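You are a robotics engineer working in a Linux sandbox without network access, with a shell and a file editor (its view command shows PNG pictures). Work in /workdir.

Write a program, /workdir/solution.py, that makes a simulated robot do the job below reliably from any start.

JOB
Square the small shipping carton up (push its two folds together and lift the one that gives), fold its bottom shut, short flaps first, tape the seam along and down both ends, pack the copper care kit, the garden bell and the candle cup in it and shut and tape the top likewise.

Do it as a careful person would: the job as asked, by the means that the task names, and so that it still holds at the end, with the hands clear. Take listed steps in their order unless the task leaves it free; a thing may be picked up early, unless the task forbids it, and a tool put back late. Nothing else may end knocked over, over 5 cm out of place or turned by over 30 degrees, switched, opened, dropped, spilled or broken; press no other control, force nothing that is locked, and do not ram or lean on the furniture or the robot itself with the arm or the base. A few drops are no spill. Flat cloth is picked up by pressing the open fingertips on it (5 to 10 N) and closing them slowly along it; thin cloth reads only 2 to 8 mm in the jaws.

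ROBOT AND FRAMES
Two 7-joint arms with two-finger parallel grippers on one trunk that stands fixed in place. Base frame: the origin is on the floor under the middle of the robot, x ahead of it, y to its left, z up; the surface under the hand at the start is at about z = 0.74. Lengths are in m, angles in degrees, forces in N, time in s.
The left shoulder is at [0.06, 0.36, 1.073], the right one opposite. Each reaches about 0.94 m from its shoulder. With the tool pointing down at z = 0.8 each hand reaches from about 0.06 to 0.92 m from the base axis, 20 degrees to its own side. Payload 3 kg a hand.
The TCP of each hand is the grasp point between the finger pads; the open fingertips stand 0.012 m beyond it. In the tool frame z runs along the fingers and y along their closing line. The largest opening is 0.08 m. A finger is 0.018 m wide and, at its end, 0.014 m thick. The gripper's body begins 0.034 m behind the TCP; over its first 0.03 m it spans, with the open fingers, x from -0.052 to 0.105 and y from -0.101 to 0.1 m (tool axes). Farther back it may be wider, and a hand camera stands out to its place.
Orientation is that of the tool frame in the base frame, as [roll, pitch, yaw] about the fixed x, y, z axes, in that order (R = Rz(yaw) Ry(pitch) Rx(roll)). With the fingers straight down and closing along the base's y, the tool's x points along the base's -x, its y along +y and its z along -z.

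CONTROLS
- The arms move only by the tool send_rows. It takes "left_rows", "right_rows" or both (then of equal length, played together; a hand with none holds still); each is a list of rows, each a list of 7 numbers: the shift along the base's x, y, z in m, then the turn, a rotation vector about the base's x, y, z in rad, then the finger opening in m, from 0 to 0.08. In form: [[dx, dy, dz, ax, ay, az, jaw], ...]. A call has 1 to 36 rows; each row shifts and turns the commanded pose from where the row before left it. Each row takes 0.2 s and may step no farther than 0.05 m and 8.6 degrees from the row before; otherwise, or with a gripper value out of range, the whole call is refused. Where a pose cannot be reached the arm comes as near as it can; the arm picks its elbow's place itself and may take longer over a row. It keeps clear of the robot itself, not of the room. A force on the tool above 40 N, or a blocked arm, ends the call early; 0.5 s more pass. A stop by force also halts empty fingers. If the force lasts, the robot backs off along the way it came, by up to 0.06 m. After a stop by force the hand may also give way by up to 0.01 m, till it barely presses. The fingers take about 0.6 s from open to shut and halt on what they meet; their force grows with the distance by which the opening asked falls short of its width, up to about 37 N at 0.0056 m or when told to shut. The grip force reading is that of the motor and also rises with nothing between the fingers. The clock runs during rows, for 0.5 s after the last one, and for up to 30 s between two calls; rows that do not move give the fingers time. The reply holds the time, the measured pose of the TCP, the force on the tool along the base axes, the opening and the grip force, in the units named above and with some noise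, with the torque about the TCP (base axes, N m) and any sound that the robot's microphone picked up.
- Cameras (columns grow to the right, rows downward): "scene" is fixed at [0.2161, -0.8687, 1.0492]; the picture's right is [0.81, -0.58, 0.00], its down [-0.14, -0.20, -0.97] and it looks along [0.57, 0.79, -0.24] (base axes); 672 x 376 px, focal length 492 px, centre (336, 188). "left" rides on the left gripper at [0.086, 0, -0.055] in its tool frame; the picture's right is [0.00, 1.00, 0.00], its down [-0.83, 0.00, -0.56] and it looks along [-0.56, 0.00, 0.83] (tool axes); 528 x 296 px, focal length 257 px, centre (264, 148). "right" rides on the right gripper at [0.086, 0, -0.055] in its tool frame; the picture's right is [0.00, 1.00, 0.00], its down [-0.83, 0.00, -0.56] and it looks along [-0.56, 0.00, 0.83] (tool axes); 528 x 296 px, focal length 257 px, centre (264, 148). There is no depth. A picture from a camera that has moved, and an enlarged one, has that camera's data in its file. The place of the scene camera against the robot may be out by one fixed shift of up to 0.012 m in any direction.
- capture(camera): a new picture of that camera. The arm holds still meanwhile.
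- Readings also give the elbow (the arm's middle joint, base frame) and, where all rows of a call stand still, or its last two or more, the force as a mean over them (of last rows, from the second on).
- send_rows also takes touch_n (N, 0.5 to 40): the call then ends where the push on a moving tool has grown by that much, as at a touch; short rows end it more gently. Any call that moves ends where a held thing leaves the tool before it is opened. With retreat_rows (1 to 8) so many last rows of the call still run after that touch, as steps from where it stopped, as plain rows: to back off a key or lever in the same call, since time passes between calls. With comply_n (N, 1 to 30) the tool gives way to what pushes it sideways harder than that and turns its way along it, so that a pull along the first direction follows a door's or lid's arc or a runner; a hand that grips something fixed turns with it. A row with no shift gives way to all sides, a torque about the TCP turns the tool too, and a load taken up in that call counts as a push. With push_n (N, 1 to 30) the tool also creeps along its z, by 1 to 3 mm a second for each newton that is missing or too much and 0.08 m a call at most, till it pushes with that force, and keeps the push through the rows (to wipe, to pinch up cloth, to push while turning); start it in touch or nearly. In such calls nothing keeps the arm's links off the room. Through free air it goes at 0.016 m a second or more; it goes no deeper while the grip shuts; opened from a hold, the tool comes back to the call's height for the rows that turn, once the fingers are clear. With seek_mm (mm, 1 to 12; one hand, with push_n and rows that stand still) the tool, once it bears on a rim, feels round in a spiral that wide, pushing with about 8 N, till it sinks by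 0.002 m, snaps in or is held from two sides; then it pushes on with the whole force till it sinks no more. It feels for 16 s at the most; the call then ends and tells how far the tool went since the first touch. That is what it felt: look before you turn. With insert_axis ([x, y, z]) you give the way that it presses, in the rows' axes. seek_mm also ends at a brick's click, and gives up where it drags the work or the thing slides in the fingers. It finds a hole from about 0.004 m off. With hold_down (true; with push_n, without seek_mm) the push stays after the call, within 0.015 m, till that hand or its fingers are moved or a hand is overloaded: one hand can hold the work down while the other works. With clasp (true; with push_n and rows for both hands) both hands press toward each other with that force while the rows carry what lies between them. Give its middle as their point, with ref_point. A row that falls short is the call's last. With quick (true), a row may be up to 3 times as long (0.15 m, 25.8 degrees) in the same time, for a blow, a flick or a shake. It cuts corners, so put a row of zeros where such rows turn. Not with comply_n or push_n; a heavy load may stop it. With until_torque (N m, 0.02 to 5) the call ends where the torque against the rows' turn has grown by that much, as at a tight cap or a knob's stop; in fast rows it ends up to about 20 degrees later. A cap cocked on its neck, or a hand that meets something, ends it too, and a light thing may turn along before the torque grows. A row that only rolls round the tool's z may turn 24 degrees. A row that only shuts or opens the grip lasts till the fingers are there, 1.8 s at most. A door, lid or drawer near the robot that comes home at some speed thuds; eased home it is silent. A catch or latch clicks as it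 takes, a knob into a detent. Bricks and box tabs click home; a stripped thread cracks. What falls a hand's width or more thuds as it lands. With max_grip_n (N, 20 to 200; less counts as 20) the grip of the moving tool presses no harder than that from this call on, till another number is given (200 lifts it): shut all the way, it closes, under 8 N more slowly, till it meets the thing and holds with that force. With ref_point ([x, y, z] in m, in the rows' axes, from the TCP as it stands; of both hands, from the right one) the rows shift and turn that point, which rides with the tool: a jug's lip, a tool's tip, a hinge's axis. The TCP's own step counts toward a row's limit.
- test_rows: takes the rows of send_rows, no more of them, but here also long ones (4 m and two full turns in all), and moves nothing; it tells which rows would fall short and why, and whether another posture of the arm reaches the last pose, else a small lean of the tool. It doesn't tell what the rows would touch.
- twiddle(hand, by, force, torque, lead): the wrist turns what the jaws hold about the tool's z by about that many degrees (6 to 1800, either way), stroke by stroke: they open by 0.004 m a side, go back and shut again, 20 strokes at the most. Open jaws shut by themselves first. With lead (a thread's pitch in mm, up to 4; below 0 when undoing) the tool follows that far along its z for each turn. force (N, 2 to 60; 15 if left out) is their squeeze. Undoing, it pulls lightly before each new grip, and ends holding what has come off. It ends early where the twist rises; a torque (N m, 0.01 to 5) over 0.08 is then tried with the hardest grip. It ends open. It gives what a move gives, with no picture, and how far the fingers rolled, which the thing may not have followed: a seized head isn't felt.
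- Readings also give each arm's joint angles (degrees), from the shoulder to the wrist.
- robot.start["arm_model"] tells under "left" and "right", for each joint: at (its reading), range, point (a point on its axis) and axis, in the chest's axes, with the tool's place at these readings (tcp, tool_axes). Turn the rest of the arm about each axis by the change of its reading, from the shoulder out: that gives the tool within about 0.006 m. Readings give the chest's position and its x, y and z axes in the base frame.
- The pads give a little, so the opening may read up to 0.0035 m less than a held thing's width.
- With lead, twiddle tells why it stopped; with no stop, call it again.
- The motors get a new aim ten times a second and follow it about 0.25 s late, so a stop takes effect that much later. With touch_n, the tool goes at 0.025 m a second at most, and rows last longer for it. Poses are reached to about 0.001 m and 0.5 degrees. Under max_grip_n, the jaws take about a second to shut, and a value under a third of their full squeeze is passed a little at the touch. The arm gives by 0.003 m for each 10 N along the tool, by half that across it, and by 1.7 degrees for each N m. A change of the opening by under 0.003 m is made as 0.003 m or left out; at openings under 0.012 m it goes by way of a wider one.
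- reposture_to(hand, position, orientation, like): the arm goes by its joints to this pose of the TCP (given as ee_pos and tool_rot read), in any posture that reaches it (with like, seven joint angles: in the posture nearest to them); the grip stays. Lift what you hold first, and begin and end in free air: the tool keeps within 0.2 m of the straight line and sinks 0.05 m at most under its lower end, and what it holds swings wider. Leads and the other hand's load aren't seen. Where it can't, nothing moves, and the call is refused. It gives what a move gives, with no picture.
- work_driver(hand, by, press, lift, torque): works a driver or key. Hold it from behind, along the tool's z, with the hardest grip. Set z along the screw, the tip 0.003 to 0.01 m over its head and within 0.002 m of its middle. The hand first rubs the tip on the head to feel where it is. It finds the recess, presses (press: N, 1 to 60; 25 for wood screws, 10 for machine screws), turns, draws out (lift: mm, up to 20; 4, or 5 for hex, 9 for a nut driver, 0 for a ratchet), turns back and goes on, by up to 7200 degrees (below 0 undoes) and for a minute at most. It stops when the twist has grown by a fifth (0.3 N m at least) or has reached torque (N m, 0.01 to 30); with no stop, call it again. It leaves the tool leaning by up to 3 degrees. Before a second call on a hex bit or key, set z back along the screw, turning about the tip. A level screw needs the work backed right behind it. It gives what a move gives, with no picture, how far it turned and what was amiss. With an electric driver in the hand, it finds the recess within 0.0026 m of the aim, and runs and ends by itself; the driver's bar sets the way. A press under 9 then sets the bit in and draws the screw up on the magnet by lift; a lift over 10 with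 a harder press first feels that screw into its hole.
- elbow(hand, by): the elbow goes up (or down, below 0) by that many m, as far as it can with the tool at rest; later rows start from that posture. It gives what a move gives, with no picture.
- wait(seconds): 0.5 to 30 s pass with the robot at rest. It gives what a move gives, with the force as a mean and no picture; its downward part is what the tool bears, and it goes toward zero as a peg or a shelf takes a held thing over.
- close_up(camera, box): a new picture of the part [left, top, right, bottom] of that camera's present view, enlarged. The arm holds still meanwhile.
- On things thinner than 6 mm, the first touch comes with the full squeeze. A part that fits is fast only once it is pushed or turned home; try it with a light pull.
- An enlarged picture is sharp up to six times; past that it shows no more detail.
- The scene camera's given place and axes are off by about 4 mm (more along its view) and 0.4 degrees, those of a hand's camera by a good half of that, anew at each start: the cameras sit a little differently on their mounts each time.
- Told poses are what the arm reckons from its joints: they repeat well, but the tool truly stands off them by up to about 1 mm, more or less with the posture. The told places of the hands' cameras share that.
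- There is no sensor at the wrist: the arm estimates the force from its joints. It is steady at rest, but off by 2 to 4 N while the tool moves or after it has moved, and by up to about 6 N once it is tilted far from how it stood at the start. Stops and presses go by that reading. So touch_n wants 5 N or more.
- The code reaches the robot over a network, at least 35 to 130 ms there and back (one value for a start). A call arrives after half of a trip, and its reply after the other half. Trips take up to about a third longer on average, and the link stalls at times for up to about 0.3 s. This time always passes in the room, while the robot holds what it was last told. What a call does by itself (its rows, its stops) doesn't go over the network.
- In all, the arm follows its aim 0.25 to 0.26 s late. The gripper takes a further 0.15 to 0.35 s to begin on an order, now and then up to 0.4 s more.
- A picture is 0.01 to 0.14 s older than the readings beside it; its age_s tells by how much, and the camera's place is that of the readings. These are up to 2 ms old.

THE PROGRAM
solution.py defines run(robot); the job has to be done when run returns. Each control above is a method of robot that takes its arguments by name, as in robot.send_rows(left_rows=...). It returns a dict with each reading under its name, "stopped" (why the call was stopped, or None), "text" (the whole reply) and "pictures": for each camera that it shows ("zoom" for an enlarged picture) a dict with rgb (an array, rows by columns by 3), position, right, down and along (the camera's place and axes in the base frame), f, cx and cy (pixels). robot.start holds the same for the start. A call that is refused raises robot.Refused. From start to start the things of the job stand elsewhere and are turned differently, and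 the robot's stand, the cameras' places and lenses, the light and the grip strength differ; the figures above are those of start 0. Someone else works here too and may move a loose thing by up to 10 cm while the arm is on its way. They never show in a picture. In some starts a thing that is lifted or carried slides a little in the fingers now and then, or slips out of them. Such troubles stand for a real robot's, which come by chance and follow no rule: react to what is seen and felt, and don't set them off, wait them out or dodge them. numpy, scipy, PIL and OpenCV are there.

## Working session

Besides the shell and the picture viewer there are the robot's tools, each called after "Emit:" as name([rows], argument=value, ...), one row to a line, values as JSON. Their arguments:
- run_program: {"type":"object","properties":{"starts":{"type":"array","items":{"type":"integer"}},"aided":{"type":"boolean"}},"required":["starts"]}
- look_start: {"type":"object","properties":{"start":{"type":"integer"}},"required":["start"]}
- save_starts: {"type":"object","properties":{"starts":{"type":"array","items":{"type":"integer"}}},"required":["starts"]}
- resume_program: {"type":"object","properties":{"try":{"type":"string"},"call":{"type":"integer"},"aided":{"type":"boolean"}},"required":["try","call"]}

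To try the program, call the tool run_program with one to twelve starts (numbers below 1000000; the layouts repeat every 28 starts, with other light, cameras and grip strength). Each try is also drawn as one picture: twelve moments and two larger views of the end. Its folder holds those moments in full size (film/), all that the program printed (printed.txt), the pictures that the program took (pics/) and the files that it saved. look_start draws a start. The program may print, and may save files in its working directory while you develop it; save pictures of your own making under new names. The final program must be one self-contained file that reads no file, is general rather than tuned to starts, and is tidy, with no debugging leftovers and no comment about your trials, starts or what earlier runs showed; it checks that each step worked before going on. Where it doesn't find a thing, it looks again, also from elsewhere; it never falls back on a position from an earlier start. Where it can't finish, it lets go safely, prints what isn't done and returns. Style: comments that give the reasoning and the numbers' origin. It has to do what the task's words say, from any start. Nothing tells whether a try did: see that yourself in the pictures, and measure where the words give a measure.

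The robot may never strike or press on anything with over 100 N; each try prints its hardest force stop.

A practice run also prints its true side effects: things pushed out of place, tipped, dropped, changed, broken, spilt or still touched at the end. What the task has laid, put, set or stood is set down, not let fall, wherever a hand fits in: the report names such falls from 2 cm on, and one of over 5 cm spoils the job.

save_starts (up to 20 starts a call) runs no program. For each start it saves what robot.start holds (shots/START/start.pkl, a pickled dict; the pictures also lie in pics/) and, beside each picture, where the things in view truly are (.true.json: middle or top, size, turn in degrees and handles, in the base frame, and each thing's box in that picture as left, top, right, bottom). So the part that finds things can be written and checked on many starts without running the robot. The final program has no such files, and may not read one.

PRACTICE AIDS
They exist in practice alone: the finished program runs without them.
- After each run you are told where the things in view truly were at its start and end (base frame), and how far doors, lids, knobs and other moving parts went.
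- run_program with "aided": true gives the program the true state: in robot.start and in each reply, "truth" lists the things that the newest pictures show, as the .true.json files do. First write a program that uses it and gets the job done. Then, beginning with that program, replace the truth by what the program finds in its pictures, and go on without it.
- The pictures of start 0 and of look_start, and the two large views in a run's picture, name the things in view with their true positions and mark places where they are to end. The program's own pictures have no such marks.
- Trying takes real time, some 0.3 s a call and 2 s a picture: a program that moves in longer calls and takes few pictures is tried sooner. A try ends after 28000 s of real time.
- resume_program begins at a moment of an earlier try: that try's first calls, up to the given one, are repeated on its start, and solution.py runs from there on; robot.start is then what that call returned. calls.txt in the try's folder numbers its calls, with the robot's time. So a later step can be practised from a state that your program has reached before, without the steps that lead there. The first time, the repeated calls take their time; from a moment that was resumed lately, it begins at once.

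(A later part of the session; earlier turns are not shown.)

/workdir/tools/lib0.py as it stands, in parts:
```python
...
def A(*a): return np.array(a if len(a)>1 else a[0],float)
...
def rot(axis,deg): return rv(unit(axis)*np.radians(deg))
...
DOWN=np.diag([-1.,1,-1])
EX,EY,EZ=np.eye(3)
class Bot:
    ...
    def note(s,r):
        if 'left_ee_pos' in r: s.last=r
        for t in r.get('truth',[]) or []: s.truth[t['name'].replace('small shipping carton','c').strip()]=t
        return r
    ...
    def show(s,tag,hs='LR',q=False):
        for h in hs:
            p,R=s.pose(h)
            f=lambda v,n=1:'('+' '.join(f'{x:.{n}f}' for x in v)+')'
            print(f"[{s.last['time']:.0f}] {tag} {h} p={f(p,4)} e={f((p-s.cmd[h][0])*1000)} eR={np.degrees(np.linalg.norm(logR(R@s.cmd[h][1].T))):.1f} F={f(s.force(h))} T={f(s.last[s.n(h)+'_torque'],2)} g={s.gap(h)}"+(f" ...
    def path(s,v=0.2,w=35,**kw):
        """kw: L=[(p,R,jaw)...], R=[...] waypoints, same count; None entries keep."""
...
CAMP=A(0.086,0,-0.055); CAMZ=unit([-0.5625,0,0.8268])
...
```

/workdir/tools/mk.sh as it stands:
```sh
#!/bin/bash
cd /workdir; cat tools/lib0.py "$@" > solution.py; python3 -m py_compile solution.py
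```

View /workdir/runs/048_start20/film.png

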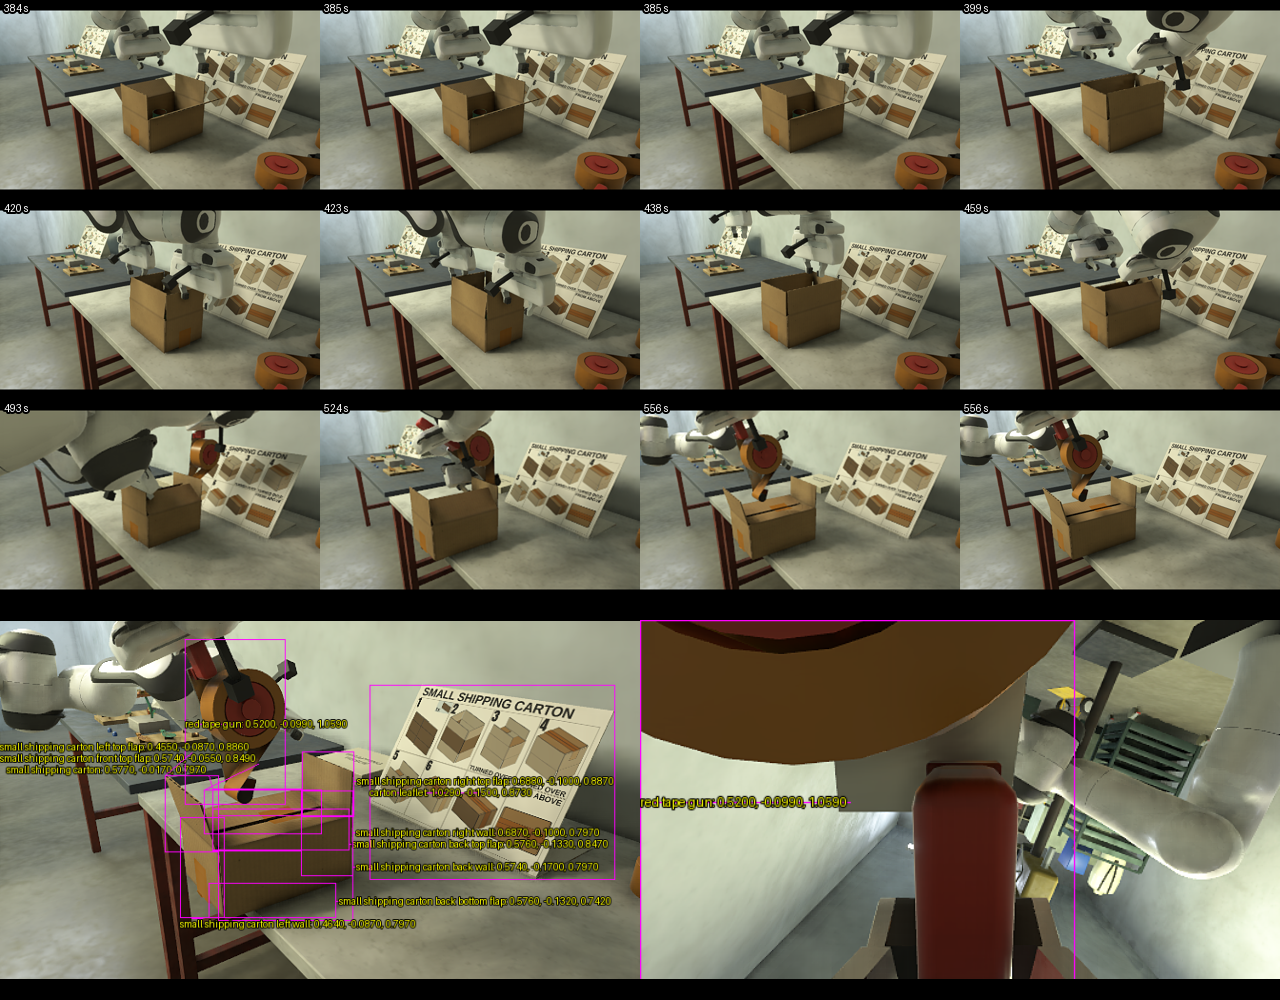

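```bash
cd /workdir; for r in 033 034 043; do echo "== $r"; grep -E 'NOTE| R p=' runs/${r}_start20/printed.txt | cut -c1-135 | tail -42; done
```

```text
== 033
[160] pre R p=(0.6754 -0.5331 0.8648) e=(0.9 -0.7 0.8) eR=0.2 F=(0.5 0.8 -0.2) T=(-0.08 0.07 -0.20) g=0.0502 q=(-61 38 40 121 -41 11 -1
[163] at R p=(0.6747 -0.5325 0.7666) e=(0.2 -0.1 2.6) eR=0.4 F=(-1.5 0.1 4.6) T=(0.04 0.10 -0.33) g=0.0502
[164] shut R p=(0.6749 -0.5326 0.7663) e=(0.4 -0.2 2.3) eR=0.4 F=(-1.7 0.2 5.9) T=(-0.21 0.15 -0.38) g=0.0221
   NOTE right hand out of reach, approached as far as the arm can: row 13 (row 13: the arm is stretched; short by 0.01 m and 5.0 degree
[174] over R p=(0.7918 -0.3231 1.1805) e=(0.0 0.0 0.0) eR=0.0 F=(-0.1 0.7 -2.0) T=(-0.29 0.16 -0.32) g=0.022 q=(-20 58 52 26 -9 105 -12
[178] by R p=(0.8535 -0.1155 1.0722) e=(1.1 0.2 0.3) eR=0.6 F=(1.4 1.3 -2.8) T=(-0.07 0.23 -0.22) g=0.022 q=(-14 68 52 43 17 70 -88)
[179] 0.128 R p=(0.8417 -0.1156 1.0730) e=(1.3 0.2 1.1) eR=0.6 F=(1.1 1.5 -2.8) T=(-0.27 -0.01 -0.38) g=0.022
[180] 0.124 R p=(0.8378 -0.1155 1.0718) e=(1.4 0.3 -0.1) eR=0.8 F=(3.6 2.1 -1.7) T=(-0.30 -0.35 -0.11) g=0.022
[181] 0.12 R p=(0.8350 -0.1161 1.0725) e=(2.6 -0.3 0.6) eR=1.2 F=(6.2 2.9 -1.2) T=(-0.22 -0.65 -0.18) g=0.022
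   NOTE heard: rip
[182] 0.116 R p=(0.8314 -0.1162 1.0725) e=(3.0 -0.4 0.6) eR=1.5 F=(6.9 1.3 -2.8) T=(0.03 -0.81 -0.35) g=0.0221
== 034
   NOTE heard: rip
[183] (0.116, -0.03) R p=(0.8309 -0.1166 1.0969) e=(2.5 0.9 0.0) eR=1.3 F=(5.9 0.8 -4.8) T=(0.05 -0.72 -0.31) g=0.0221
   NOTE heard: rip
[185] (0.116, -0.005) R p=(0.8311 -0.1163 1.1228) e=(2.7 1.2 0.9) eR=1.2 F=(5.3 1.4 -2.0) T=(-0.17 -0.47 -0.16) g=0.0221
   NOTE heard: rip
[186] (0.112, 0.005) R p=(0.8261 -0.1156 1.1321) e=(1.7 1.9 0.2) eR=0.7 F=(4.9 0.4 -1.5) T=(-0.11 -0.45 -0.33) g=0.0223
[187] (0.1, 0.008) R p=(0.8131 -0.1161 1.1354) e=(0.7 1.4 0.5) eR=0.4 F=(3.3 1.4 -0.6) T=(-0.11 0.26 -0.28) g=0.022
[189] (0.08, 0.008) R p=(0.7933 -0.1152 1.1355) e=(0.9 2.3 0.6) eR=0.4 F=(2.8 0.6 -0.5) T=(0.09 0.16 -0.21) g=0.022
   NOTE heard: rip
[190] (0.05, 0.008) R p=(0.7631 -0.1157 1.1356) e=(0.7 1.8 0.7) eR=0.4 F=(2.6 1.0 -0.1) T=(-0.01 0.24 -0.27) g=0.022
   NOTE heard: rip
[192] (0.02, 0.008) R p=(0.7341 -0.1157 1.1353) e=(1.7 1.8 0.4) eR=0.5 F=(3.4 1.1 2.7) T=(0.14 0.19 -0.16) g=0.022
   NOTE heard: rip
   NOTE heard: rip
[201] (-0.01, 0.008) R p=(0.7046 -0.1158 1.1354) e=(2.2 1.7 0.5) eR=0.4 F=(1.7 1.9 1.9) T=(-0.17 0.26 -0.32) g=0.022
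   NOTE heard: rip
[202] (-0.04, 0.008) R p=(0.6740 -0.1158 1.1352) e=(1.6 1.7 0.3) eR=0.5 F=(3.7 1.2 4.2) T=(-0.04 0.29 -0.17) g=0.022
== 043
   NOTE heard: rip, rip, rip
[224] (-0.12, 0.006, 24) R p=(0.5068 -0.1162 1.1280) e=(0.2 0.3 -1.1) eR=0.1 F=(3.5 2.0 -2.6) T=(0.04 0.38 -0.02) g=0.022 q=(-19 -20 30
[227] (-0.122, 0.003, 37) R p=(0.4622 -0.1169 1.1092) e=(-0.2 -0.4 -0.6) eR=0.2 F=(3.5 2.1 -3.8) T=(0.08 0.33 0.03) g=0.022 q=(-17 -30 
[230] (-0.123, 0.001, 50) R p=(0.4237 -0.1162 1.0816) e=(-0.4 0.3 -0.8) eR=0.3 F=(3.8 0.4 -3.1) T=(-0.02 0.37 -0.11) g=0.022 q=(-13 -36
   NOTE heard: rip
[233] (-0.123, -0.002, 62) R p=(0.3952 -0.1166 1.0481) e=(-0.2 -0.1 -1.0) eR=0.3 F=(0.6 1.5 -2.4) T=(0.05 0.52 -0.14) g=0.0221 q=(-12 -
[234] (-0.12, -0.008, 64) R p=(0.3930 -0.1162 1.0355) e=(-1.3 0.3 -2.0) eR=0.8 F=(-0.6 2.3 -3.1) T=(-0.11 0.69 -0.27) g=0.0221 q=(-12 -
   NOTE heard: rip
[235] (-0.117, -0.015, 64) R p=(0.3960 -0.1167 1.0285) e=(-1.3 -0.2 -2.0) eR=0.9 F=(-1.9 2.4 -2.7) T=(0.05 0.78 -0.41) g=0.0227 q=(-13 
[236] (-0.115, -0.022, 64) R p=(0.3976 -0.1164 1.0226) e=(-1.7 0.1 -0.9) eR=0.9 F=(-0.8 2.1 -1.9) T=(-0.06 0.87 -0.24) g=0.0229 q=(-14 
   NOTE heard: rip
[237] (-0.114, -0.03, 64) R p=(0.3989 -0.1166 1.0137) e=(-1.4 -0.1 -1.8) eR=1.0 F=(-1.4 2.0 -1.7) T=(-0.04 0.86 -0.04) g=0.023 q=(-14 -
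[238] (-0.113, -0.038, 64) R p=(0.3994 -0.1166 1.0055) e=(-1.9 -0.1 -2.0) eR=1.0 F=(-2.2 1.9 -2.7) T=(-0.09 0.82 -0.31) g=0.023 q=(-20 
[240] (-0.112, -0.046, 64) R p=(0.4006 -0.1162 0.9978) e=(-1.7 0.3 -1.7) eR=0.9 F=(-1.6 2.3 -3.2) T=(-0.06 0.86 -0.47) g=0.0232 q=(-26 
[241] (-0.111, -0.054, 63) R p=(0.4031 -0.1158 0.9924) e=(-2.3 0.7 -1.9) eR=0.8 F=(-1.8 2.6 -2.0) T=(-0.10 0.85 -0.28) g=0.0234 q=(-29 
[242] (-0.11, -0.062, 62) R p=(0.4062 -0.1164 0.9876) e=(-2.2 0.1 -1.5) eR=0.6 F=(-0.8 2.3 -3.8) T=(0.14 0.78 -0.14) g=0.0236 q=(-31 -2
[244] (-0.124, 50) R p=(0.4221 -0.1159 1.0182) e=(-1.0 0.6 -1.2) eR=0.6 F=(1.7 1.1 -4.3) T=(0.01 0.18 -0.26) g=0.0221 q=(-29 -31 49 164
[245] (-0.126, 44) R p=(0.4359 -0.1169 1.0316) e=(-1.7 -0.4 -0.6) eR=0.3 F=(3.3 1.1 -3.5) T=(0.11 0.36 -0.07) g=0.0221 q=(-30 -30 48 16
[246] (-0.127, 40) R p=(0.4470 -0.1163 1.0388) e=(-1.3 0.2 -0.9) eR=0.6 F=(1.8 1.2 -4.1) T=(0.11 0.14 -0.38) g=0.0221 q=(-31 -29 47 158
[247] (-0.128, 37) R p=(0.4558 -0.1160 1.0433) e=(-0.6 0.5 -1.5) eR=0.4 F=(1.3 2.0 -3.0) T=(-0.11 0.21 -0.43) g=0.0221 q=(-32 -27 47 15
[248] (-0.129, 34) R p=(0.4627 -0.1168 1.0482) e=(-2.1 -0.3 -1.2) eR=0.4 F=(-0.9 2.4 -2.4) T=(-0.05 0.41 -0.39) g=0.0221 q=(-33 -26 47 
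[250] (-0.16, 34) R p=(0.4328 -0.1166 1.0478) e=(-1.0 -0.1 -1.6) eR=0.6 F=(3.6 1.4 -2.6) T=(-0.08 0.33 -0.11) g=0.0221 q=(-29 -33 45 16
   NOTE heard: snap
```

```bash
cd /workdir; cat runs/024_start20/printed.txt | cut -c1-170; cat runs/024_start20/calls.txt | tr '\n' ';'; echo; cat runs/026_start20/printed.txt | cut -c1-200
```

```text
[17] 97 L p=(0.6892 0.0466 0.7571) e=(-0.8 1.6 -0.4) eR=0.4 F=(-0.4 7.4 -0.5) T=(-0.78 0.07 0.26) g=0.05
[17] 97 R p=(0.6913 -0.1787 0.8979) e=(1.3 -1.1 1.2) eR=0.2 F=(-1.4 -2.7 4.0) T=(0.00 -0.25 -0.08) g=0.05
  <97> c=[0.69, -0.108, 0.749] yaw=-90.0 tilt=4 bw=67.1 lw=112.9 rw=112.9 
[32] wait L p=(0.6894 0.0457 0.7578) e=(-0.6 0.7 0.3) eR=0.2 F=(-0.4 6.8 -0.4) T=(-0.76 0.09 0.26) g=0.05
[32] wait R p=(0.6912 -0.1789 0.8975) e=(1.2 -1.3 0.8) eR=0.2 F=(-1.5 -2.6 3.2) T=(0.01 -0.27 -0.08) g=0.05
[48] wait L p=(0.6893 0.0452 0.7582) e=(-0.7 0.2 0.7) eR=0.3 F=(-0.5 6.6 -0.4) T=(-0.74 0.05 0.24) g=0.05
[48] wait R p=(0.6908 -0.1781 0.8970) e=(0.8 -0.5 0.3) eR=0.2 F=(-1.1 -3.0 1.4) T=(-0.01 -0.25 -0.12) g=0.05
[53] free L p=(0.6892 0.2444 1.0274) e=(-0.8 -0.6 -0.1) eR=0.1 F=(-0.9 3.0 -0.5) T=(-0.46 -0.04 0.18) g=0.05
[53] free R p=(0.6905 -0.1776 0.8977) e=(0.5 -0.0 1.0) eR=0.2 F=(-0.5 0.8 2.7) T=(-0.11 -0.07 -0.17) g=0.05
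  <free> c=[0.69, -0.109, 0.742] yaw=-90.0 tilt=0 bw=70.2 lw=109.8 rw=109.8 
[55] 110 R p=(0.6907 -0.1454 0.8913) e=(0.7 0.0 0.3) eR=0.2 F=(0.0 -0.7 1.1) T=(-0.01 0.02 -0.26) g=0.05
  <110> c=[0.689, -0.092, 0.742] yaw=-90.0 tilt=0 bw=63.6 lw=116.4 rw=116.4 
[56] 125 R p=(0.6910 -0.1113 0.8752) e=(1.0 -0.6 0.0) eR=0.2 F=(0.0 -0.7 1.9) T=(-0.05 -0.26 -0.19) g=0.0499
  <125> c=[0.69, -0.084, 0.742] yaw=-90.0 tilt=0 bw=51.8 lw=128.2 rw=128.2 
[58] 140 R p=(0.6935 -0.0845 0.8633) e=(3.5 -2.9 13.4) eR=0.3 F=(-3.3 -8.7 23.0) T=(0.12 0.07 -0.17) g=0.05
  <140> c=[0.693, -0.071, 0.742] yaw=-90.0 tilt=0 bw=45.0 lw=135.0 rw=135.0 
STOPPED stopped in row 3 (right hand): the force on the tool passed its limit at 48 N (the reading
[59] 150 R p=(0.6962 -0.0784 0.8636) e=(0.0 0.0 0.0) eR=0.0 F=(-2.3 -0.4 4.7) T=(-0.20 -0.07 -0.11) g=0.05
  <150> c=[0.695, -0.065, 0.742] yaw=-90.0 tilt=0 bw=45.0 lw=135.0 rw=135.0 
  <rel> c=[0.689, -0.083, 0.742] yaw=-90.0 tilt=0 bw=96.2 lw=83.8 rw=83.8 
  <rel> c=[0.689, -0.083, 0.742] yaw=-90.0 tilt=0 bw=96.2 lw=83.8 rw=83.8 
1 3.3 s send_rows;2 4.9 s send_rows;3 6.3 s send_rows;4 9.1 s send_rows;5 10.5 s send_rows;6 11.3 s send_rows;7 15.5 s send_rows;8 16.7 s send_rows;9 16.8 s capture;10 32.4 s wait;11 48.0 s wait;12 49.8 s send_rows;13 52.0 s send_rows;14 53.2 s send_rows;15 53.3 s capture;16 54.7 s send_rows;17 54.8 s capture;18 56.2 s send_rows;19 56.3 s capture;20 57.7 s send_rows;21 57.8 s capture;22 58.9 s send_rows;23 59.0 s capture;24 62.8 s send_rows;25 62.9 s capture;26 73.5 s wait;27 73.6 s capture;
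  <0> c=[0.689, -0.083, 0.742] yaw=-90.0 tilt=0 lw=83.8 
[66] pre L p=(0.6692 0.0483 0.8425) e=(0.2 0.1 0.1) eR=0.3 F=(-0.4 5.0 1.8) T=(-0.34 0.36 0.21) g=0.0301 q=(-35 72 60 103 37 33 -126)
[66] pre R p=(0.6695 -0.2372 0.8435) e=(0.5 -0.3 1.1) eR=0.1 F=(1.4 1.4 1.2) T=(0.11 -0.10 -0.29) g=0.0301 q=(-31 50 30 103 59 66 -140)
[68] clasp L p=(0.6705 0.0338 0.8426) e=(1.5 4.1 0.2) eR=0.1 F=(0.4 9.8 1.2) T=(-0.39 0.41 0.23) g=0.0301
[68] clasp R p=(0.6701 -0.2220 0.8428) e=(1.1 -3.6 0.4) eR=0.3 F=(1.2 -4.8 2.0) T=(-0.02 -0.02 -0.37) g=0.0301
  <clasp> c=[0.689, -0.082, 0.742] yaw=-90.0 tilt=0 lw=83.5 
[72] turned L p=(0.7058 0.0251 0.9251) e=(2.0 4.3 -0.4) eR=0.3 F=(-0.3 9.0 -0.3) T=(-0.44 0.50 0.69) g=0.0301 q=(-22 69 50 79 47 68 -34)
[72] turned R p=(0.7047 -0.2307 0.9258) e=(0.9 -3.5 0.3) eR=0.2 F=(1.9 -4.3 2.0) T=(-0.29 -0.15 -0.30) g=0.0301 q=(-25 58 25 79 58 95 -41)
  <turned> c=[0.604, -0.09, 0.905] yaw=-90.0 tilt=90 lw=83.3 
[74] down L p=(0.7056 0.0245 0.8915) e=(1.8 3.7 -0.0) eR=0.4 F=(-0.4 11.4 -1.0) T=(-0.45 0.27 0.52) g=0.0301
[74] down R p=(0.7050 -0.2312 0.8920) e=(1.2 -4.0 0.5) eR=0.3 F=(1.5 -3.9 2.0) T=(-0.15 -0.13 -0.23) g=0.0301
  <free> c=[0.604, -0.091, 0.871] yaw=-90.0 tilt=90 bbf=0.0 btf=0.1 bw=96.8 fbf=0.2 ftf=0.1 lbf=-0.0 ltf=-0.0 lw=83.2 rbf=0.0 rtf=0.0 rw=83.2 
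[80] end L p=(0.6004 0.1512 1.1011) e=(0.4 1.2 1.1) eR=0.4 F=(0.1 0.7 1.3) T=(-0.10 0.18 -0.01) g=0.0301 q=(-18 5 41 109 -4 67 24)
[80] end R p=(0.6006 -0.3497 1.1020) e=(0.6 0.3 2.0) eR=0.2 F=(0.9 0.6 0.4) T=(-0.21 0.19 -0.12) g=0.0301 q=(-18 -3 19 117 1 66 0)
  <end> c=[0.604, -0.091, 0.871] yaw=-90.0 tilt=90 bbf=0.0 bw=96.8 fbf=0.2 ftf=0.1 lbf=-0.0 ltf=-0.0 lw=83.2 rbf=0.0 rtf=0.0 rw=83.2 
{'name': 'small shipping carton inside', 'top': [0.681, -0.091, 0.921], 'size': [0.208, 0.138], 'yaw': -90.0}
```

```bash
cd /workdir; cat > ex/e34.py <<'E'
import json
def view(target,az,tilt,dist):
    R=rot(EZ,az)@rot(EY,34.2-tilt)@DOWN
    return A(target)-R@CAMZ*dist-R@CAMP,R
def run(robot):
    b=Bot(robot); log=[]
    def caps(*cams):
        for c in cams:
            r=robot.capture(camera=c); b.note(r); log.append(r['truth'])
    b.path(L=[(*view((0.72,0.10,0.74),0,22,0.52),0.08)],R=[(*view((0.72,-0.42,0.74),0,22,0.52),0.08)],v=0.24,w=42); b.show('ov',q=True); caps('left','right')
    t=b.truth['c']; c=A(t['centre'])-rot(EZ,t['yaw']+180)@EX*0.075
    OL=view((0.72,0.28,0.74),0,22,0.45); OR=view((0.72,-0.6,0.74),0,22,0.40)
    b.path(L=[OL],R=[view(c,-10,28,0.30)],v=0.24,w=42); b.show('a',q=True); caps('left','right')
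    b.path(R=[view(c,115,30,0.36)],v=0.24,w=42); b.show('b','R',q=True); caps('right')
    b.path(L=[view(c,10,28,0.30)],R=[OR],v=0.24,w=42); b.show('c',q=True); caps('left','right')
    b.path(L=[view(c,-115,30,0.36)],v=0.24,w=42); b.show('d','L',q=True); caps('left')
    W=A(0.68,-0.10,0.86)
    b.path(L=[view(W,-50,39,0.5)],R=[view(W,50,39,0.5)],v=0.24,w=42); b.show('home',q=True); caps('left','right')
    json.dump(log,open('truth.json','w'))
E
tools/mk.sh ex/e34.py
```

```text
(no output)
```

Emit:
run_program(starts=[0,3,5,7,9,13,15,17,21,22,25,26], aided=true)

```text
start 0: the program ran to its end; ended at 14 s after 16 calls; force stops 0; side effects: none; picture: runs/049_start0/film.png
truly, at the start (base frame, m): small shipping carton middle [0.715, -0.266, 0.742], turned -80.0 degrees; copper care kit middle [0.596, -0.058, 0.756], turned -92.0 degrees; small shipping carton inside top [0.667, -0.275, 0.818], turned -80.0 degrees; garden bell middle [0.69, 0.044, 0.765], turned 49.0 degrees; candle cup middle [0.774, -0.06, 0.759], turned 167.0 degrees; small shipping carton front bottom flap middle [0.623, -0.283, 0.742], turned to 0.0 degrees (shut 90.0, open 0.0); small shipping carton back bottom flap middle [0.65, -0.431, 0.751], turned to 0.0 degrees (shut 90.0, open 0.0); small shipping carton left bottom flap middle [0.621, -0.248, 0.748], turned to 0.0 degrees (shut 90.0, open 0.0); small shipping carton right bottom flap middle [0.66, -0.464, 0.744], turned to -0.0 degrees (shut 90.0, open 0.0); small shipping carton left wall middle [0.709, -0.232, 0.748], turned to 2.0 degrees (shut 90.0, open 0.0); small shipping carton back wall middle [0.742, -0.414, 0.751], turned to 178.0 degrees (shut 90.0, open 0.0); small shipping carton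 right wall middle [0.748, -0.449, 0.744], turned to 2.0 degrees (shut 90.0, open 0.0); small shipping carton left top flap middle [0.798, -0.216, 0.748], turned to 0.0 degrees (shut 90.0, open 0.0); small shipping carton front top flap middle [0.808, -0.25, 0.742], turned to 0.0 degrees (shut 90.0, open 0.0); small shipping carton back top flap middle [0.834, -0.397, 0.751], turned to 0.0 degrees (shut 90.0, open 0.0); small shipping carton right top flap middle [0.837, -0.432, 0.744], turned to -0.0 degrees (shut 90.0, open 0.0)
truly, at the end (base frame, m): small shipping carton middle [0.715, -0.266, 0.742], turned -80.0 degrees; copper care kit middle [0.596, -0.058, 0.756], turned -92.0 degrees; small shipping carton inside top [0.667, -0.275, 0.818], turned -80.0 degrees; garden bell middle [0.69, 0.044, 0.765], turned 49.0 degrees; candle cup middle [0.774, -0.06, 0.759], turned 167.0 degrees
truly, parts that move: small shipping carton front bottom flap turns from 90 (shut) to 0 (open) degrees: 0 at the start, 0 to 0 on the way, 0 at the end; small shipping carton back bottom flap turns from 90 (shut) to 0 (open) degrees: 0 at the start, 0 to 0 on the way, 0 at the end; small shipping carton left bottom flap turns from 90 (shut) to 0 (open) degrees: 0 at the start, 0 to 0 on the way, 0 at the end; small shipping carton right bottom flap turns from 90 (shut) to 0 (open) degrees: -0 at the start, -0 to -0 on the way, -0 at the end; small shipping carton left wall turns from 90 (shut) to 0 (open) degrees: 2 at the start, 2 to 2 on the way, 2 at the end; small shipping carton back wall turns from 90 (shut) to 0 (open) degrees: 178 at the start, 178 to 178 on the way, 178 at the end; small shipping carton right wall turns from 90 (shut) to 0 (open) degrees: 2 at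 the start, 2 to 2 on the way, 2 at the end; small shipping carton left top flap turns from 90 (shut) to 0 (open) degrees: 0 at the start, 0 to 0 on the way, 0 at the end
[2] ov L p=(0.5969 0.1000 1.1497) e=(-0.5 -0.0 -0.4) eR=0.3 F=(0.0 -0.6 0.5) T=(-0.03 0.02 -0.08) g=0.08 q=(25 14 -1 86 5 90 23)
[2] ov R p=(0.5974 -0.4200 1.1499) e=(0.0 0.0 -0.2) eR=0.3 F=(3.0 -1.8 -1.3) T=(0.26 0.47 0.00) g=0.08 q=(-3 4 -3 100 -1 88 -6)
[3] a L p=(0.6241 0.2802 1.0845) e=(0.4 0.2 -0.7) eR=0.2 F=(-0.7 0.0 -1.8) T=(-0.02 0.08 0.02) g=0.08 q=(14 11 -7 101 3 81 6)
[3] a R p=(0.6670 -0.3278 0.9416) e=(-0.5 1.4 -1.2) eR=0.2 F=(1.7 -1.9 -1.8) T=(0.28 0.12 0.05) g=0.08 q=(2 22 0 108 1 57 12)
[7] b R p=(0.7700 -0.4288 0.9920) e=(0.4 0.3 -0.5) eR=0.1 F=(3.2 -2.3 -1.6) T=(0.27 0.30 -0.06) g=0.08 q=(-16 33 15 84 -13 62 -113)
   NOTE left hand out of reach, approached as far as the arm can: row 10 (row 10: the arm is stretched; short by 0.033 m and 1.0 degrees)
[10] c L p=(0.6522 -0.1383 0.9898) e=(0.0 0.0 0.0) eR=0.0 F=(-2.0 1.6 -1.2) T=(-0.21 -0.16 0.00) g=0.08 q=(38 66 3 24 3 95 46)
[10] c R p=(0.6784 -0.5516 1.0252) e=(0.0 0.0 0.0) eR=0.0 F=(0.5 -1.9 -2.7) T=(0.43 0.22 -0.06) g=0.08 q=(-15 24 -0 90 -6 74 -46)
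   NOTE left hand out of reach, approached as far as the arm can: row 1 (row 1: the arm is stretched; short by 0.011 m and 7.0 degrees)
[11] d L p=(0.6521 -0.1382 0.9897) e=(0.0 0.0 0.0) eR=0.0 F=(-1.4 0.9 -1.6) T=(-0.06 -0.08 0.04) g=0.08 q=(38 66 3 25 3 95 45)
[14] home L p=(0.5353 0.0720 1.1994) e=(-0.4 -0.0 -1.4) eR=0.2 F=(0.2 0.9 -0.5) T=(-0.13 0.00 -0.08) g=0.08 q=(24 -4 6 106 2 74 -20)
[14] home R p=(0.5358 -0.2716 1.2005) e=(0.1 0.4 -0.3) eR=0.1 F=(1.3 -2.0 -0.4) T=(0.33 0.15 -0.04) g=0.08 q=(-3 -17 11 118 7 75 -44)

start 3: the program ran to its end; ended at 16 s after 16 calls; force stops 0; side effects: none; picture: runs/049_start3/film.png
truly, at the start (base frame, m): small shipping carton middle [0.716, -0.219, 0.742], turned -64.0 degrees; copper care kit middle [0.749, 0.054, 0.756], turned -32.0 degrees; small shipping carton inside top [0.671, -0.24, 0.818], turned -64.0 degrees; garden bell middle [0.868, 0.016, 0.765], turned -12.0 degrees; candle cup middle [0.707, 0.174, 0.759], turned -45.0 degrees; small shipping carton left bottom flap middle [0.619, -0.226, 0.748], turned to 0.0 degrees (shut 90.0, open 0.0); small shipping carton front bottom flap middle [0.631, -0.26, 0.742], turned to 0.0 degrees (shut 90.0, open 0.0); small shipping carton back bottom flap middle [0.696, -0.394, 0.751], turned to 0.0 degrees (shut 90.0, open 0.0); small shipping carton right bottom flap middle [0.715, -0.424, 0.744], turned to -0.0 degrees (shut 90.0, open 0.0); small shipping carton left wall middle [0.7, -0.187, 0.748], turned to 2.0 degrees (shut 90.0, open 0.0); small shipping carton back wall middle [0.781, -0.354, 0.751], turned to 178.0 degrees (shut 90.0, open 0.0); small shipping carton left top flap middle [0.781, -0.148, 0.748], turned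 to 0.0 degrees (shut 90.0, open 0.0); small shipping carton front top flap middle [0.8, -0.178, 0.742], turned to 0.0 degrees (shut 90.0, open 0.0); small shipping carton back top flap middle [0.865, -0.313, 0.751], turned to 0.0 degrees (shut 90.0, open 0.0)
truly, at the end (base frame, m): small shipping carton middle [0.716, -0.219, 0.742], turned -64.0 degrees; copper care kit middle [0.749, 0.054, 0.756], turned -32.0 degrees; small shipping carton inside top [0.671, -0.24, 0.818], turned -64.0 degrees; garden bell middle [0.868, 0.016, 0.765], turned -12.0 degrees; candle cup middle [0.707, 0.174, 0.759], turned -45.0 degrees
truly, parts that move: small shipping carton left bottom flap turns from 90 (shut) to 0 (open) degrees: 0 at the start, 0 to 0 on the way, 0 at the end; small shipping carton front bottom flap turns from 90 (shut) to 0 (open) degrees: 0 at the start, 0 to 0 on the way, 0 at the end; small shipping carton back bottom flap turns from 90 (shut) to 0 (open) degrees: 0 at the start, 0 to 0 on the way, 0 at the end; small shipping carton right bottom flap turns from 90 (shut) to 0 (open) degrees: -0 at the start, -0 to -0 on the way, -0 at the end; small shipping carton left wall turns from 90 (shut) to 0 (open) degrees: 2 at the start, 2 to 2 on the way, 2 at the end; small shipping carton back wall turns from 90 (shut) to 0 (open) degrees: 178 at the start, 178 to 178 on the way, 178 at the end; small shipping carton left top flap turns from 90 (shut) to 0 (open) degrees: 0 at the start, 0 to 0 on the way, 0 at the end; small shipping carton front top flap turns from 90 (shut) to 0 (open) degrees: 0 at the start, 0 to 0 on the way, 0 at the end
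[2] ov L p=(0.5971 0.1006 1.1500) e=(-0.3 0.6 -0.1) eR=0.2 F=(0.0 -1.1 0.4) T=(-0.08 0.02 0.17) g=0.08 q=(16 14 10 86 3 90 25)
[2] ov R p=(0.5975 -0.4196 1.1505) e=(0.1 0.4 0.4) eR=0.3 F=(-0.9 0.0 -0.5) T=(0.03 -0.19 -0.05) g=0.08 q=(-4 4 -1 100 -1 88 -6)
[4] a L p=(0.6227 0.2800 1.0871) e=(-1.0 0.0 1.9) eR=0.1 F=(1.4 -0.1 0.6) T=(-0.12 0.15 0.29) g=0.08 q=(5 10 2 101 1 81 7)
[4] a R p=(0.6885 -0.2750 0.9433) e=(0.1 0.7 0.5) eR=0.1 F=(-0.3 -0.5 1.2) T=(0.04 -0.04 -0.14) g=0.08 q=(4 26 3 101 0 59 17)
[8] b R p=(0.7912 -0.3758 0.9922) e=(0.7 -0.2 -0.3) eR=0.4 F=(-1.0 -0.4 -0.3) T=(0.11 -0.26 -0.05) g=0.08 q=(-14 37 18 78 -16 65 -108)
   NOTE left hand out of reach, approached as far as the arm can: row 10 (row 10: the arm is stretched; short by 0.012 m and 0.0 degrees)
[12] c L p=(0.6673 -0.1202 0.9859) e=(0.0 0.0 0.0) eR=0.0 F=(0.1 0.7 -0.3) T=(-0.03 0.03 0.29) g=0.08 q=(34 63 8 31 -2 92 45)
[12] c R p=(0.6850 -0.5362 1.0254) e=(0.0 0.0 0.0) eR=0.0 F=(0.0 1.6 1.4) T=(-0.19 -0.11 -0.10) g=0.08 q=(-16 25 2 89 -7 74 -44)
   NOTE left hand out of reach, approached as far as the arm can: row 1 (row 1: the arm is stretched; short by 0.009 m and 7.0 degrees)
[13] d L p=(0.6672 -0.1206 0.9858) e=(0.0 0.0 0.0) eR=0.0 F=(1.4 0.7 0.1) T=(-0.02 0.08 0.22) g=0.08 q=(35 64 8 28 -1 93 44)
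[16] home L p=(0.5370 0.0726 1.2010) e=(1.3 0.6 0.2) eR=0.5 F=(2.0 0.1 -1.1) T=(-0.02 0.25 0.19) g=0.08 q=(18 -5 12 106 3 74 -21)
[16] home R p=(0.5354 -0.2727 1.2002) e=(-0.3 -0.7 -0.6) eR=0.3 F=(0.0 -0.4 -0.4) T=(0.00 -0.07 -0.06) g=0.08 q=(-5 -17 12 118 7 75 -44)

start 5: the program ran to its end; ended at 15 s after 16 calls; force stops 0; side effects: none; picture: runs/049_start5/film.png
truly, at the start (base frame, m): small shipping carton middle [0.702, -0.107, 0.742], turned -67.0 degrees; copper care kit middle [0.73, 0.305, 0.756], turned -64.0 degrees; small shipping carton inside top [0.657, -0.126, 0.818], turned -67.0 degrees; garden bell middle [0.745, 0.08, 0.765], turned 8.0 degrees; candle cup middle [0.614, 0.137, 0.759], turned 120.0 degrees; small shipping carton back bottom flap middle [0.674, -0.281, 0.751], turned to 0.0 degrees (shut 90.0, open 0.0); small shipping carton front bottom flap middle [0.616, -0.143, 0.742], turned to 0.0 degrees (shut 90.0, open 0.0); small shipping carton left bottom flap middle [0.606, -0.109, 0.748], turned to 0.0 degrees (shut 90.0, open 0.0); small shipping carton right bottom flap middle [0.691, -0.312, 0.744], turned to -0.0 degrees (shut 90.0, open 0.0); small shipping carton back wall middle [0.761, -0.245, 0.751], turned to 178.0 degrees (shut 90.0, open 0.0); small shipping carton left wall middle [0.689, -0.074, 0.748], turned to 2.0 degrees (shut 90.0, open 0.0); small shipping carton back top flap middle [0.847, -0.208, 0.751], turned to 0.0 degrees (shut 90.0, open 0.0); small shipping carton front top flap middle [0.789, -0.07, 0.742], turned to 0.0 degrees (shut 90.0, open 0.0); small shipping carton left top flap middle [0.772, -0.039, 0.748], turned to 0.0 degrees (shut 90.0, open 0.0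); red tape gun middle [0.754, -0.535, 0.769], turned 19.0 degrees; carton leaflet middle [0.997, -0.102, 0.873], turned -78.0 degrees
truly, at the end (base frame, m): small shipping carton middle [0.702, -0.107, 0.742], turned -67.0 degrees; copper care kit middle [0.73, 0.305, 0.756], turned -64.0 degrees; small shipping carton inside top [0.657, -0.126, 0.818], turned -67.0 degrees; garden bell middle [0.745, 0.08, 0.765], turned 8.0 degrees; candle cup middle [0.614, 0.137, 0.759], turned 120.0 degrees
truly, parts that move: small shipping carton back bottom flap turns from 90 (shut) to 0 (open) degrees: 0 at the start, 0 to 0 on the way, 0 at the end; small shipping carton front bottom flap turns from 90 (shut) to 0 (open) degrees: 0 at the start, 0 to 0 on the way, 0 at the end; small shipping carton left bottom flap turns from 90 (shut) to 0 (open) degrees: 0 at the start, 0 to 0 on the way, 0 at the end; small shipping carton right bottom flap turns from 90 (shut) to 0 (open) degrees: -0 at the start, -0 to -0 on the way, -0 at the end; small shipping carton back wall turns from 90 (shut) to 0 (open) degrees: 178 at the start, 178 to 178 on the way, 178 at the end; small shipping carton left wall turns from 90 (shut) to 0 (open) degrees: 2 at the start, 2 to 2 on the way, 2 at the end; small shipping carton back top flap turns from 90 (shut) to 0 (open) degrees: 0 at the start, 0 to 0 on the way, 0 at the end; small shipping carton front top flap turns from 90 (shut) to 0 (open) degrees: 0 at the start, 0 to 0 on the way, 0 at the end
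[2] ov L p=(0.5972 0.1000 1.1503) e=(-0.2 0.0 0.2) eR=0.2 F=(-0.5 -0.6 -1.3) T=(0.01 0.08 0.21) g=0.0799 q=(15 14 11 86 2 90 26)
[2] ov R p=(0.5974 -0.4196 1.1503) e=(0.0 0.4 0.2) eR=0.7 F=(-0.4 -0.3 -2.2) T=(0.06 -0.16 0.05) g=0.0799 q=(-3 4 -4 100 -1 88 -6)
[4] a L p=(0.6238 0.2796 1.0849) e=(0.1 -0.4 -0.3) eR=0.1 F=(-0.2 -1.7 0.0) T=(0.25 0.11 0.25) g=0.0799 q=(4 11 4 101 1 81 8)
[4] a R p=(0.6714 -0.1654 0.9422) e=(0.6 -0.0 -0.6) eR=0.1 F=(-2.2 -1.8 -0.3) T=(0.11 -0.35 0.04) g=0.0799 q=(12 27 5 100 1 59 27)
[8] b R p=(0.7731 -0.2659 0.9917) e=(0.2 -0.7 -0.8) eR=0.2 F=(-1.2 -0.9 -0.4) T=(0.06 -0.15 0.10) g=0.0799 q=(-6 36 20 81 -17 65 -98)
   NOTE left hand out of reach, approached as far as the arm can: row 13 (row 13: the arm is stretched; short by 0.015 m and 0.0 degrees)
[11] c L p=(0.6656 -0.1394 0.9567) e=(0.0 0.0 0.0) eR=0.0 F=(1.6 -1.0 -1.4) T=(0.13 0.38 0.03) g=0.0799 q=(36 68 8 27 -3 90 49)
[11] c R p=(0.6524 -0.5771 1.0350) e=(0.0 0.0 0.0) eR=0.0 F=(-1.7 0.2 -2.0) T=(-0.20 -0.22 0.05) g=0.0799 q=(-17 23 -2 91 -4 77 -26)
   NOTE left hand out of reach, approached as far as the arm can: row 1 (row 1: the arm is stretched; short by 0.007 m and 6.0 degrees)
[12] d L p=(0.6666 -0.1361 0.9566) e=(0.0 0.0 0.0) eR=0.0 F=(-0.4 0.2 -1.6) T=(0.14 0.03 0.20) g=0.0799 q=(36 68 8 26 -3 91 45)
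[15] home L p=(0.5355 0.0719 1.2012) e=(-0.2 -0.1 0.4) eR=0.5 F=(-1.9 -0.1 -1.5) T=(0.08 -0.14 0.16) g=0.0799 q=(20 -5 10 106 2 74 -20)
[15] home R p=(0.5357 -0.2716 1.2009) e=(0.0 0.4 0.1) eR=0.3 F=(1.1 -3.4 -0.5) T=(0.13 0.01 0.12) g=0.0799 q=(-2 -17 10 118 6 75 -44)

start 7: the program ran to its end; ended at 15 s after 16 calls; force stops 0; side effects: none; picture: runs/049_start7/film.png
truly, at the start (base frame, m): small shipping carton middle [0.76, -0.193, 0.742], turned -91.0 degrees; copper care kit middle [0.8, 0.232, 0.756], turned 109.0 degrees; small shipping carton inside top [0.711, -0.192, 0.818], turned -91.0 degrees; garden bell middle [0.777, 0.04, 0.765], turned -12.0 degrees; candle cup middle [0.704, 0.251, 0.759], turned 57.0 degrees; small shipping carton front bottom flap middle [0.666, -0.191, 0.742], turned to 0.0 degrees (shut 90.0, open 0.0); small shipping carton back bottom flap middle [0.664, -0.341, 0.751], turned to 0.0 degrees (shut 90.0, open 0.0); small shipping carton left bottom flap middle [0.671, -0.156, 0.748], turned to 0.0 degrees (shut 90.0, open 0.0); small shipping carton right bottom flap middle [0.667, -0.376, 0.744], turned to -0.0 degrees (shut 90.0, open 0.0); small shipping carton back wall middle [0.758, -0.343, 0.751], turned to 178.0 degrees (shut 90.0, open 0.0); small shipping carton left wall middle [0.761, -0.158, 0.748], turned to 2.0 degrees (shut 90.0, open 0.0); small shipping carton left top flap middle [0.851, -0.159, 0.748], turned to 0.0 degrees (shut 90.0, open 0.0); small shipping carton front top flap middle [0.854, -0.194, 0.742], turned to 0.0 degrees (shut 90.0, open 0.0); small shipping carton back top flap middle [0.852, -0.344, 0.751], turned to 0.0 degrees (shut 90.0, open 0.0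)
truly, at the end (base frame, m): small shipping carton middle [0.76, -0.193, 0.742], turned -91.0 degrees; copper care kit middle [0.8, 0.232, 0.756], turned 109.0 degrees; small shipping carton inside top [0.711, -0.192, 0.818], turned -91.0 degrees; garden bell middle [0.777, 0.04, 0.765], turned -12.0 degrees; candle cup middle [0.704, 0.251, 0.759], turned 57.0 degrees
truly, parts that move: small shipping carton front bottom flap turns from 90 (shut) to 0 (open) degrees: 0 at the start, 0 to 0 on the way, 0 at the end; small shipping carton back bottom flap turns from 90 (shut) to 0 (open) degrees: 0 at the start, 0 to 0 on the way, 0 at the end; small shipping carton left bottom flap turns from 90 (shut) to 0 (open) degrees: 0 at the start, 0 to 0 on the way, 0 at the end; small shipping carton right bottom flap turns from 90 (shut) to 0 (open) degrees: -0 at the start, -0 to -0 on the way, -0 at the end; small shipping carton back wall turns from 90 (shut) to 0 (open) degrees: 178 at the start, 178 to 178 on the way, 178 at the end; small shipping carton left wall turns from 90 (shut) to 0 (open) degrees: 2 at the start, 2 to 2 on the way, 2 at the end; small shipping carton left top flap turns from 90 (shut) to 0 (open) degrees: 0 at the start, 0 to 0 on the way, 0 at the end; small shipping carton front top flap turns from 90 (shut) to 0 (open) degrees: 0 at the start, 0 to 0 on the way, 0 at the end
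[2] ov L p=(0.5971 0.0993 1.1495) e=(-0.3 -0.7 -0.6) eR=0.2 F=(-0.2 -0.2 -0.6) T=(-0.10 0.01 0.07) g=0.0801 q=(16 14 10 86 3 90 25)
[2] ov R p=(0.5973 -0.4199 1.1500) e=(-0.1 0.1 -0.1) eR=0.2 F=(-0.5 -2.1 -0.7) T=(0.10 -0.09 -0.15) g=0.0801 q=(-1 4 -5 100 -1 88 -6)
[4] a L p=(0.6240 0.2806 1.0851) e=(0.3 0.6 -0.1) eR=0.1 F=(1.3 -1.8 0.8) T=(0.27 0.11 -0.03) g=0.0801 q=(5 11 3 101 1 81 7)
[4] a R p=(0.6987 -0.2570 0.9435) e=(0.5 0.3 0.7) eR=0.2 F=(0.3 0.4 -2.3) T=(-0.05 0.07 0.07) g=0.0801 q=(8 28 1 98 2 60 17)
[8] b R p=(0.8000 -0.3575 0.9928) e=(-0.3 -0.3 0.3) eR=0.1 F=(-0.3 -0.4 -0.2) T=(0.04 -0.11 -0.10) g=0.0801 q=(-10 39 16 74 -15 67 -107)
   NOTE left hand out of reach, approached as far as the arm can: row 10 (row 10: the arm is stretched; short by 0.007 m and 0.0 degrees)
[11] c L p=(0.6748 -0.1122 0.9852) e=(0.0 0.0 0.0) eR=0.0 F=(0.8 1.7 0.4) T=(-0.19 0.10 0.06) g=0.0801 q=(34 65 8 27 -2 94 45)
[11] c R p=(0.6872 -0.5310 1.0263) e=(0.0 0.0 0.0) eR=0.0 F=(0.6 -0.5 -0.8) T=(-0.02 0.09 -0.01) g=0.0801 q=(-14 25 0 89 -6 74 -44)
   NOTE left hand out of reach, approached as far as the arm can: row 1 (row 1: the arm is stretched; short by 0.01 m and 7.0 degrees)
[12] d L p=(0.6751 -0.1112 0.9847) e=(0.0 0.0 0.0) eR=0.0 F=(1.1 0.6 -0.5) T=(0.01 0.18 0.04) g=0.0801 q=(34 65 8 27 -2 94 44)
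[15] home L p=(0.5357 0.0707 1.2006) e=(0.0 -1.3 -0.2) eR=0.4 F=(-0.5 0.2 -0.7) T=(-0.20 -0.08 0.01) g=0.0801 q=(19 -4 11 106 2 74 -20)
[15] home R p=(0.5360 -0.2713 1.2002) e=(0.3 0.7 -0.6) eR=0.5 F=(-0.9 0.1 -0.9) T=(-0.10 -0.17 0.11) g=0.0801 q=(-3 -17 11 118 6 75 -44)

start 9: the program ran to its end; ended at 17 s after 16 calls; force stops 0; side effects: none; picture: runs/049_start9/film.png
truly, at the start (base frame, m): small shipping carton middle [0.748, -0.157, 0.742], turned -107.0 degrees; copper care kit middle [0.671, 0.113, 0.756], turned 24.0 degrees; small shipping carton inside top [0.701, -0.142, 0.818], turned -107.0 degrees; garden bell middle [0.774, 0.007, 0.765], turned 107.0 degrees; candle cup middle [0.554, 0.14, 0.759], turned -154.0 degrees; small shipping carton back bottom flap middle [0.614, -0.272, 0.751], turned to 0.0 degrees (shut 90.0, open 0.0); small shipping carton right bottom flap middle [0.607, -0.307, 0.744], turned to -0.0 degrees (shut 90.0, open 0.0); small shipping carton back wall middle [0.703, -0.3, 0.751], turned to 178.0 degrees (shut 90.0, open 0.0); small shipping carton front bottom flap middle [0.658, -0.129, 0.742], turned to 0.0 degrees (shut 90.0, open 0.0); small shipping carton back top flap middle [0.793, -0.328, 0.751], turned to 0.0 degrees (shut 90.0, open 0.0); small shipping carton left bottom flap middle [0.673, -0.097, 0.748], turned to 0.0 degrees (shut 90.0, open 0.0); small shipping carton left wall middle [0.758, -0.123, 0.748], turned to 2.0 degrees (shut 90.0, open 0.0); red tape gun middle [0.724, -0.556, 0.769], turned 10.0 degrees; small shipping carton front top flap middle [0.838, -0.185, 0.742], turned to 0.0 degrees (shut 90.0, open 0.0); small shipping carton left top flap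 middle [0.844, -0.15, 0.748], turned to 0.0 degrees (shut 90.0, open 0.0)
truly, at the end (base frame, m): small shipping carton middle [0.748, -0.157, 0.742], turned -107.0 degrees; copper care kit middle [0.671, 0.113, 0.756], turned 24.0 degrees; small shipping carton inside top [0.701, -0.142, 0.818], turned -107.0 degrees; garden bell middle [0.774, 0.007, 0.765], turned 107.0 degrees; candle cup middle [0.554, 0.14, 0.759], turned -154.0 degrees
truly, parts that move: small shipping carton back bottom flap turns from 90 (shut) to 0 (open) degrees: 0 at the start, 0 to 0 on the way, 0 at the end; small shipping carton right bottom flap turns from 90 (shut) to 0 (open) degrees: -0 at the start, -0 to -0 on the way, -0 at the end; small shipping carton back wall turns from 90 (shut) to 0 (open) degrees: 178 at the start, 178 to 178 on the way, 178 at the end; small shipping carton front bottom flap turns from 90 (shut) to 0 (open) degrees: 0 at the start, 0 to 0 on the way, 0 at the end; small shipping carton back top flap turns from 90 (shut) to 0 (open) degrees: 0 at the start, 0 to 0 on the way, 0 at the end; small shipping carton left bottom flap turns from 90 (shut) to 0 (open) degrees: 0 at the start, 0 to 0 on the way, 0 at the end; small shipping carton left wall turns from 90 (shut) to 0 (open) degrees: 2 at the start, 2 to 2 on the way, 2 at the end; small shipping carton front top flap turns from 90 (shut) to 0 (open) degrees: 0 at the start, 0 to 0 on the way, 0 at the end
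[2] ov L p=(0.5976 0.1003 1.1501) e=(0.2 0.3 -0.0) eR=0.0 F=(0.3 -1.2 -2.1) T=(-0.15 0.04 -0.20) g=0.08 q=(21 14 4 86 4 90 24)
[2] ov R p=(0.5974 -0.4202 1.1498) e=(0.0 -0.2 -0.3) eR=0.1 F=(-2.0 -0.4 -2.0) T=(0.09 -0.14 0.03) g=0.08 q=(-2 4 -4 100 -1 88 -6)
[4] a L p=(0.6243 0.2806 1.0852) e=(0.6 0.6 -0.0) eR=0.1 F=(-1.0 -1.5 -1.4) T=(0.19 0.06 -0.07) g=0.08 q=(11 11 -3 101 2 81 7)
[4] a R p=(0.6657 -0.2198 0.9426) e=(0.1 -1.7 -0.2) eR=0.2 F=(-1.0 0.2 -1.0) T=(0.22 0.08 -0.11) g=0.08 q=(10 24 3 105 1 58 22)
[9] b R p=(0.7677 -0.3189 0.9927) e=(0.0 -1.0 0.2) eR=0.2 F=(-1.3 -1.6 -0.8) T=(0.30 -0.24 -0.04) g=0.08 q=(-9 33 17 85 -15 63 -103)
   NOTE left hand out of reach, approached as far as the arm can: row 12 (row 12: the arm is stretched; short by 0.023 m and 0.0 degrees)
[12] c L p=(0.6579 -0.1426 0.9684) e=(0.0 0.0 0.0) eR=0.0 F=(0.7 -0.6 -0.2) T=(0.11 0.09 -0.10) g=0.08 q=(37 67 5 26 1 92 48)
[12] c R p=(0.6609 -0.5598 1.0326) e=(0.0 0.0 0.0) eR=0.0 F=(0.4 0.5 -0.7) T=(0.06 0.25 0.11) g=0.08 q=(-15 23 -2 92 -4 76 -32)
   NOTE left hand out of reach, approached as far as the arm can: row 1 (row 1: the arm is stretched; short by 0.007 m and 5.0 degrees)
[14] d L p=(0.6580 -0.1409 0.9694) e=(0.0 0.0 0.0) eR=0.0 F=(-0.2 -1.4 -0.8) T=(0.19 -0.04 -0.06) g=0.08 q=(37 67 5 26 0 92 45)
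[17] home L p=(0.5368 0.0711 1.1999) e=(1.1 -0.9 -0.9) eR=0.2 F=(-1.2 0.2 -1.9) T=(-0.13 0.13 0.08) g=0.08 q=(22 -4 8 105 2 74 -20)
[17] home R p=(0.5364 -0.2731 1.1996) e=(0.7 -1.1 -1.2) eR=0.0 F=(-2.0 0.0 -0.9) T=(0.02 -0.20 0.01) g=0.08 q=(-2 -17 10 118 6 75 -44)

start 13: the program ran to its end; ended at 14 s after 16 calls; force stops 0; side effects: none; picture: runs/049_start13/film.png
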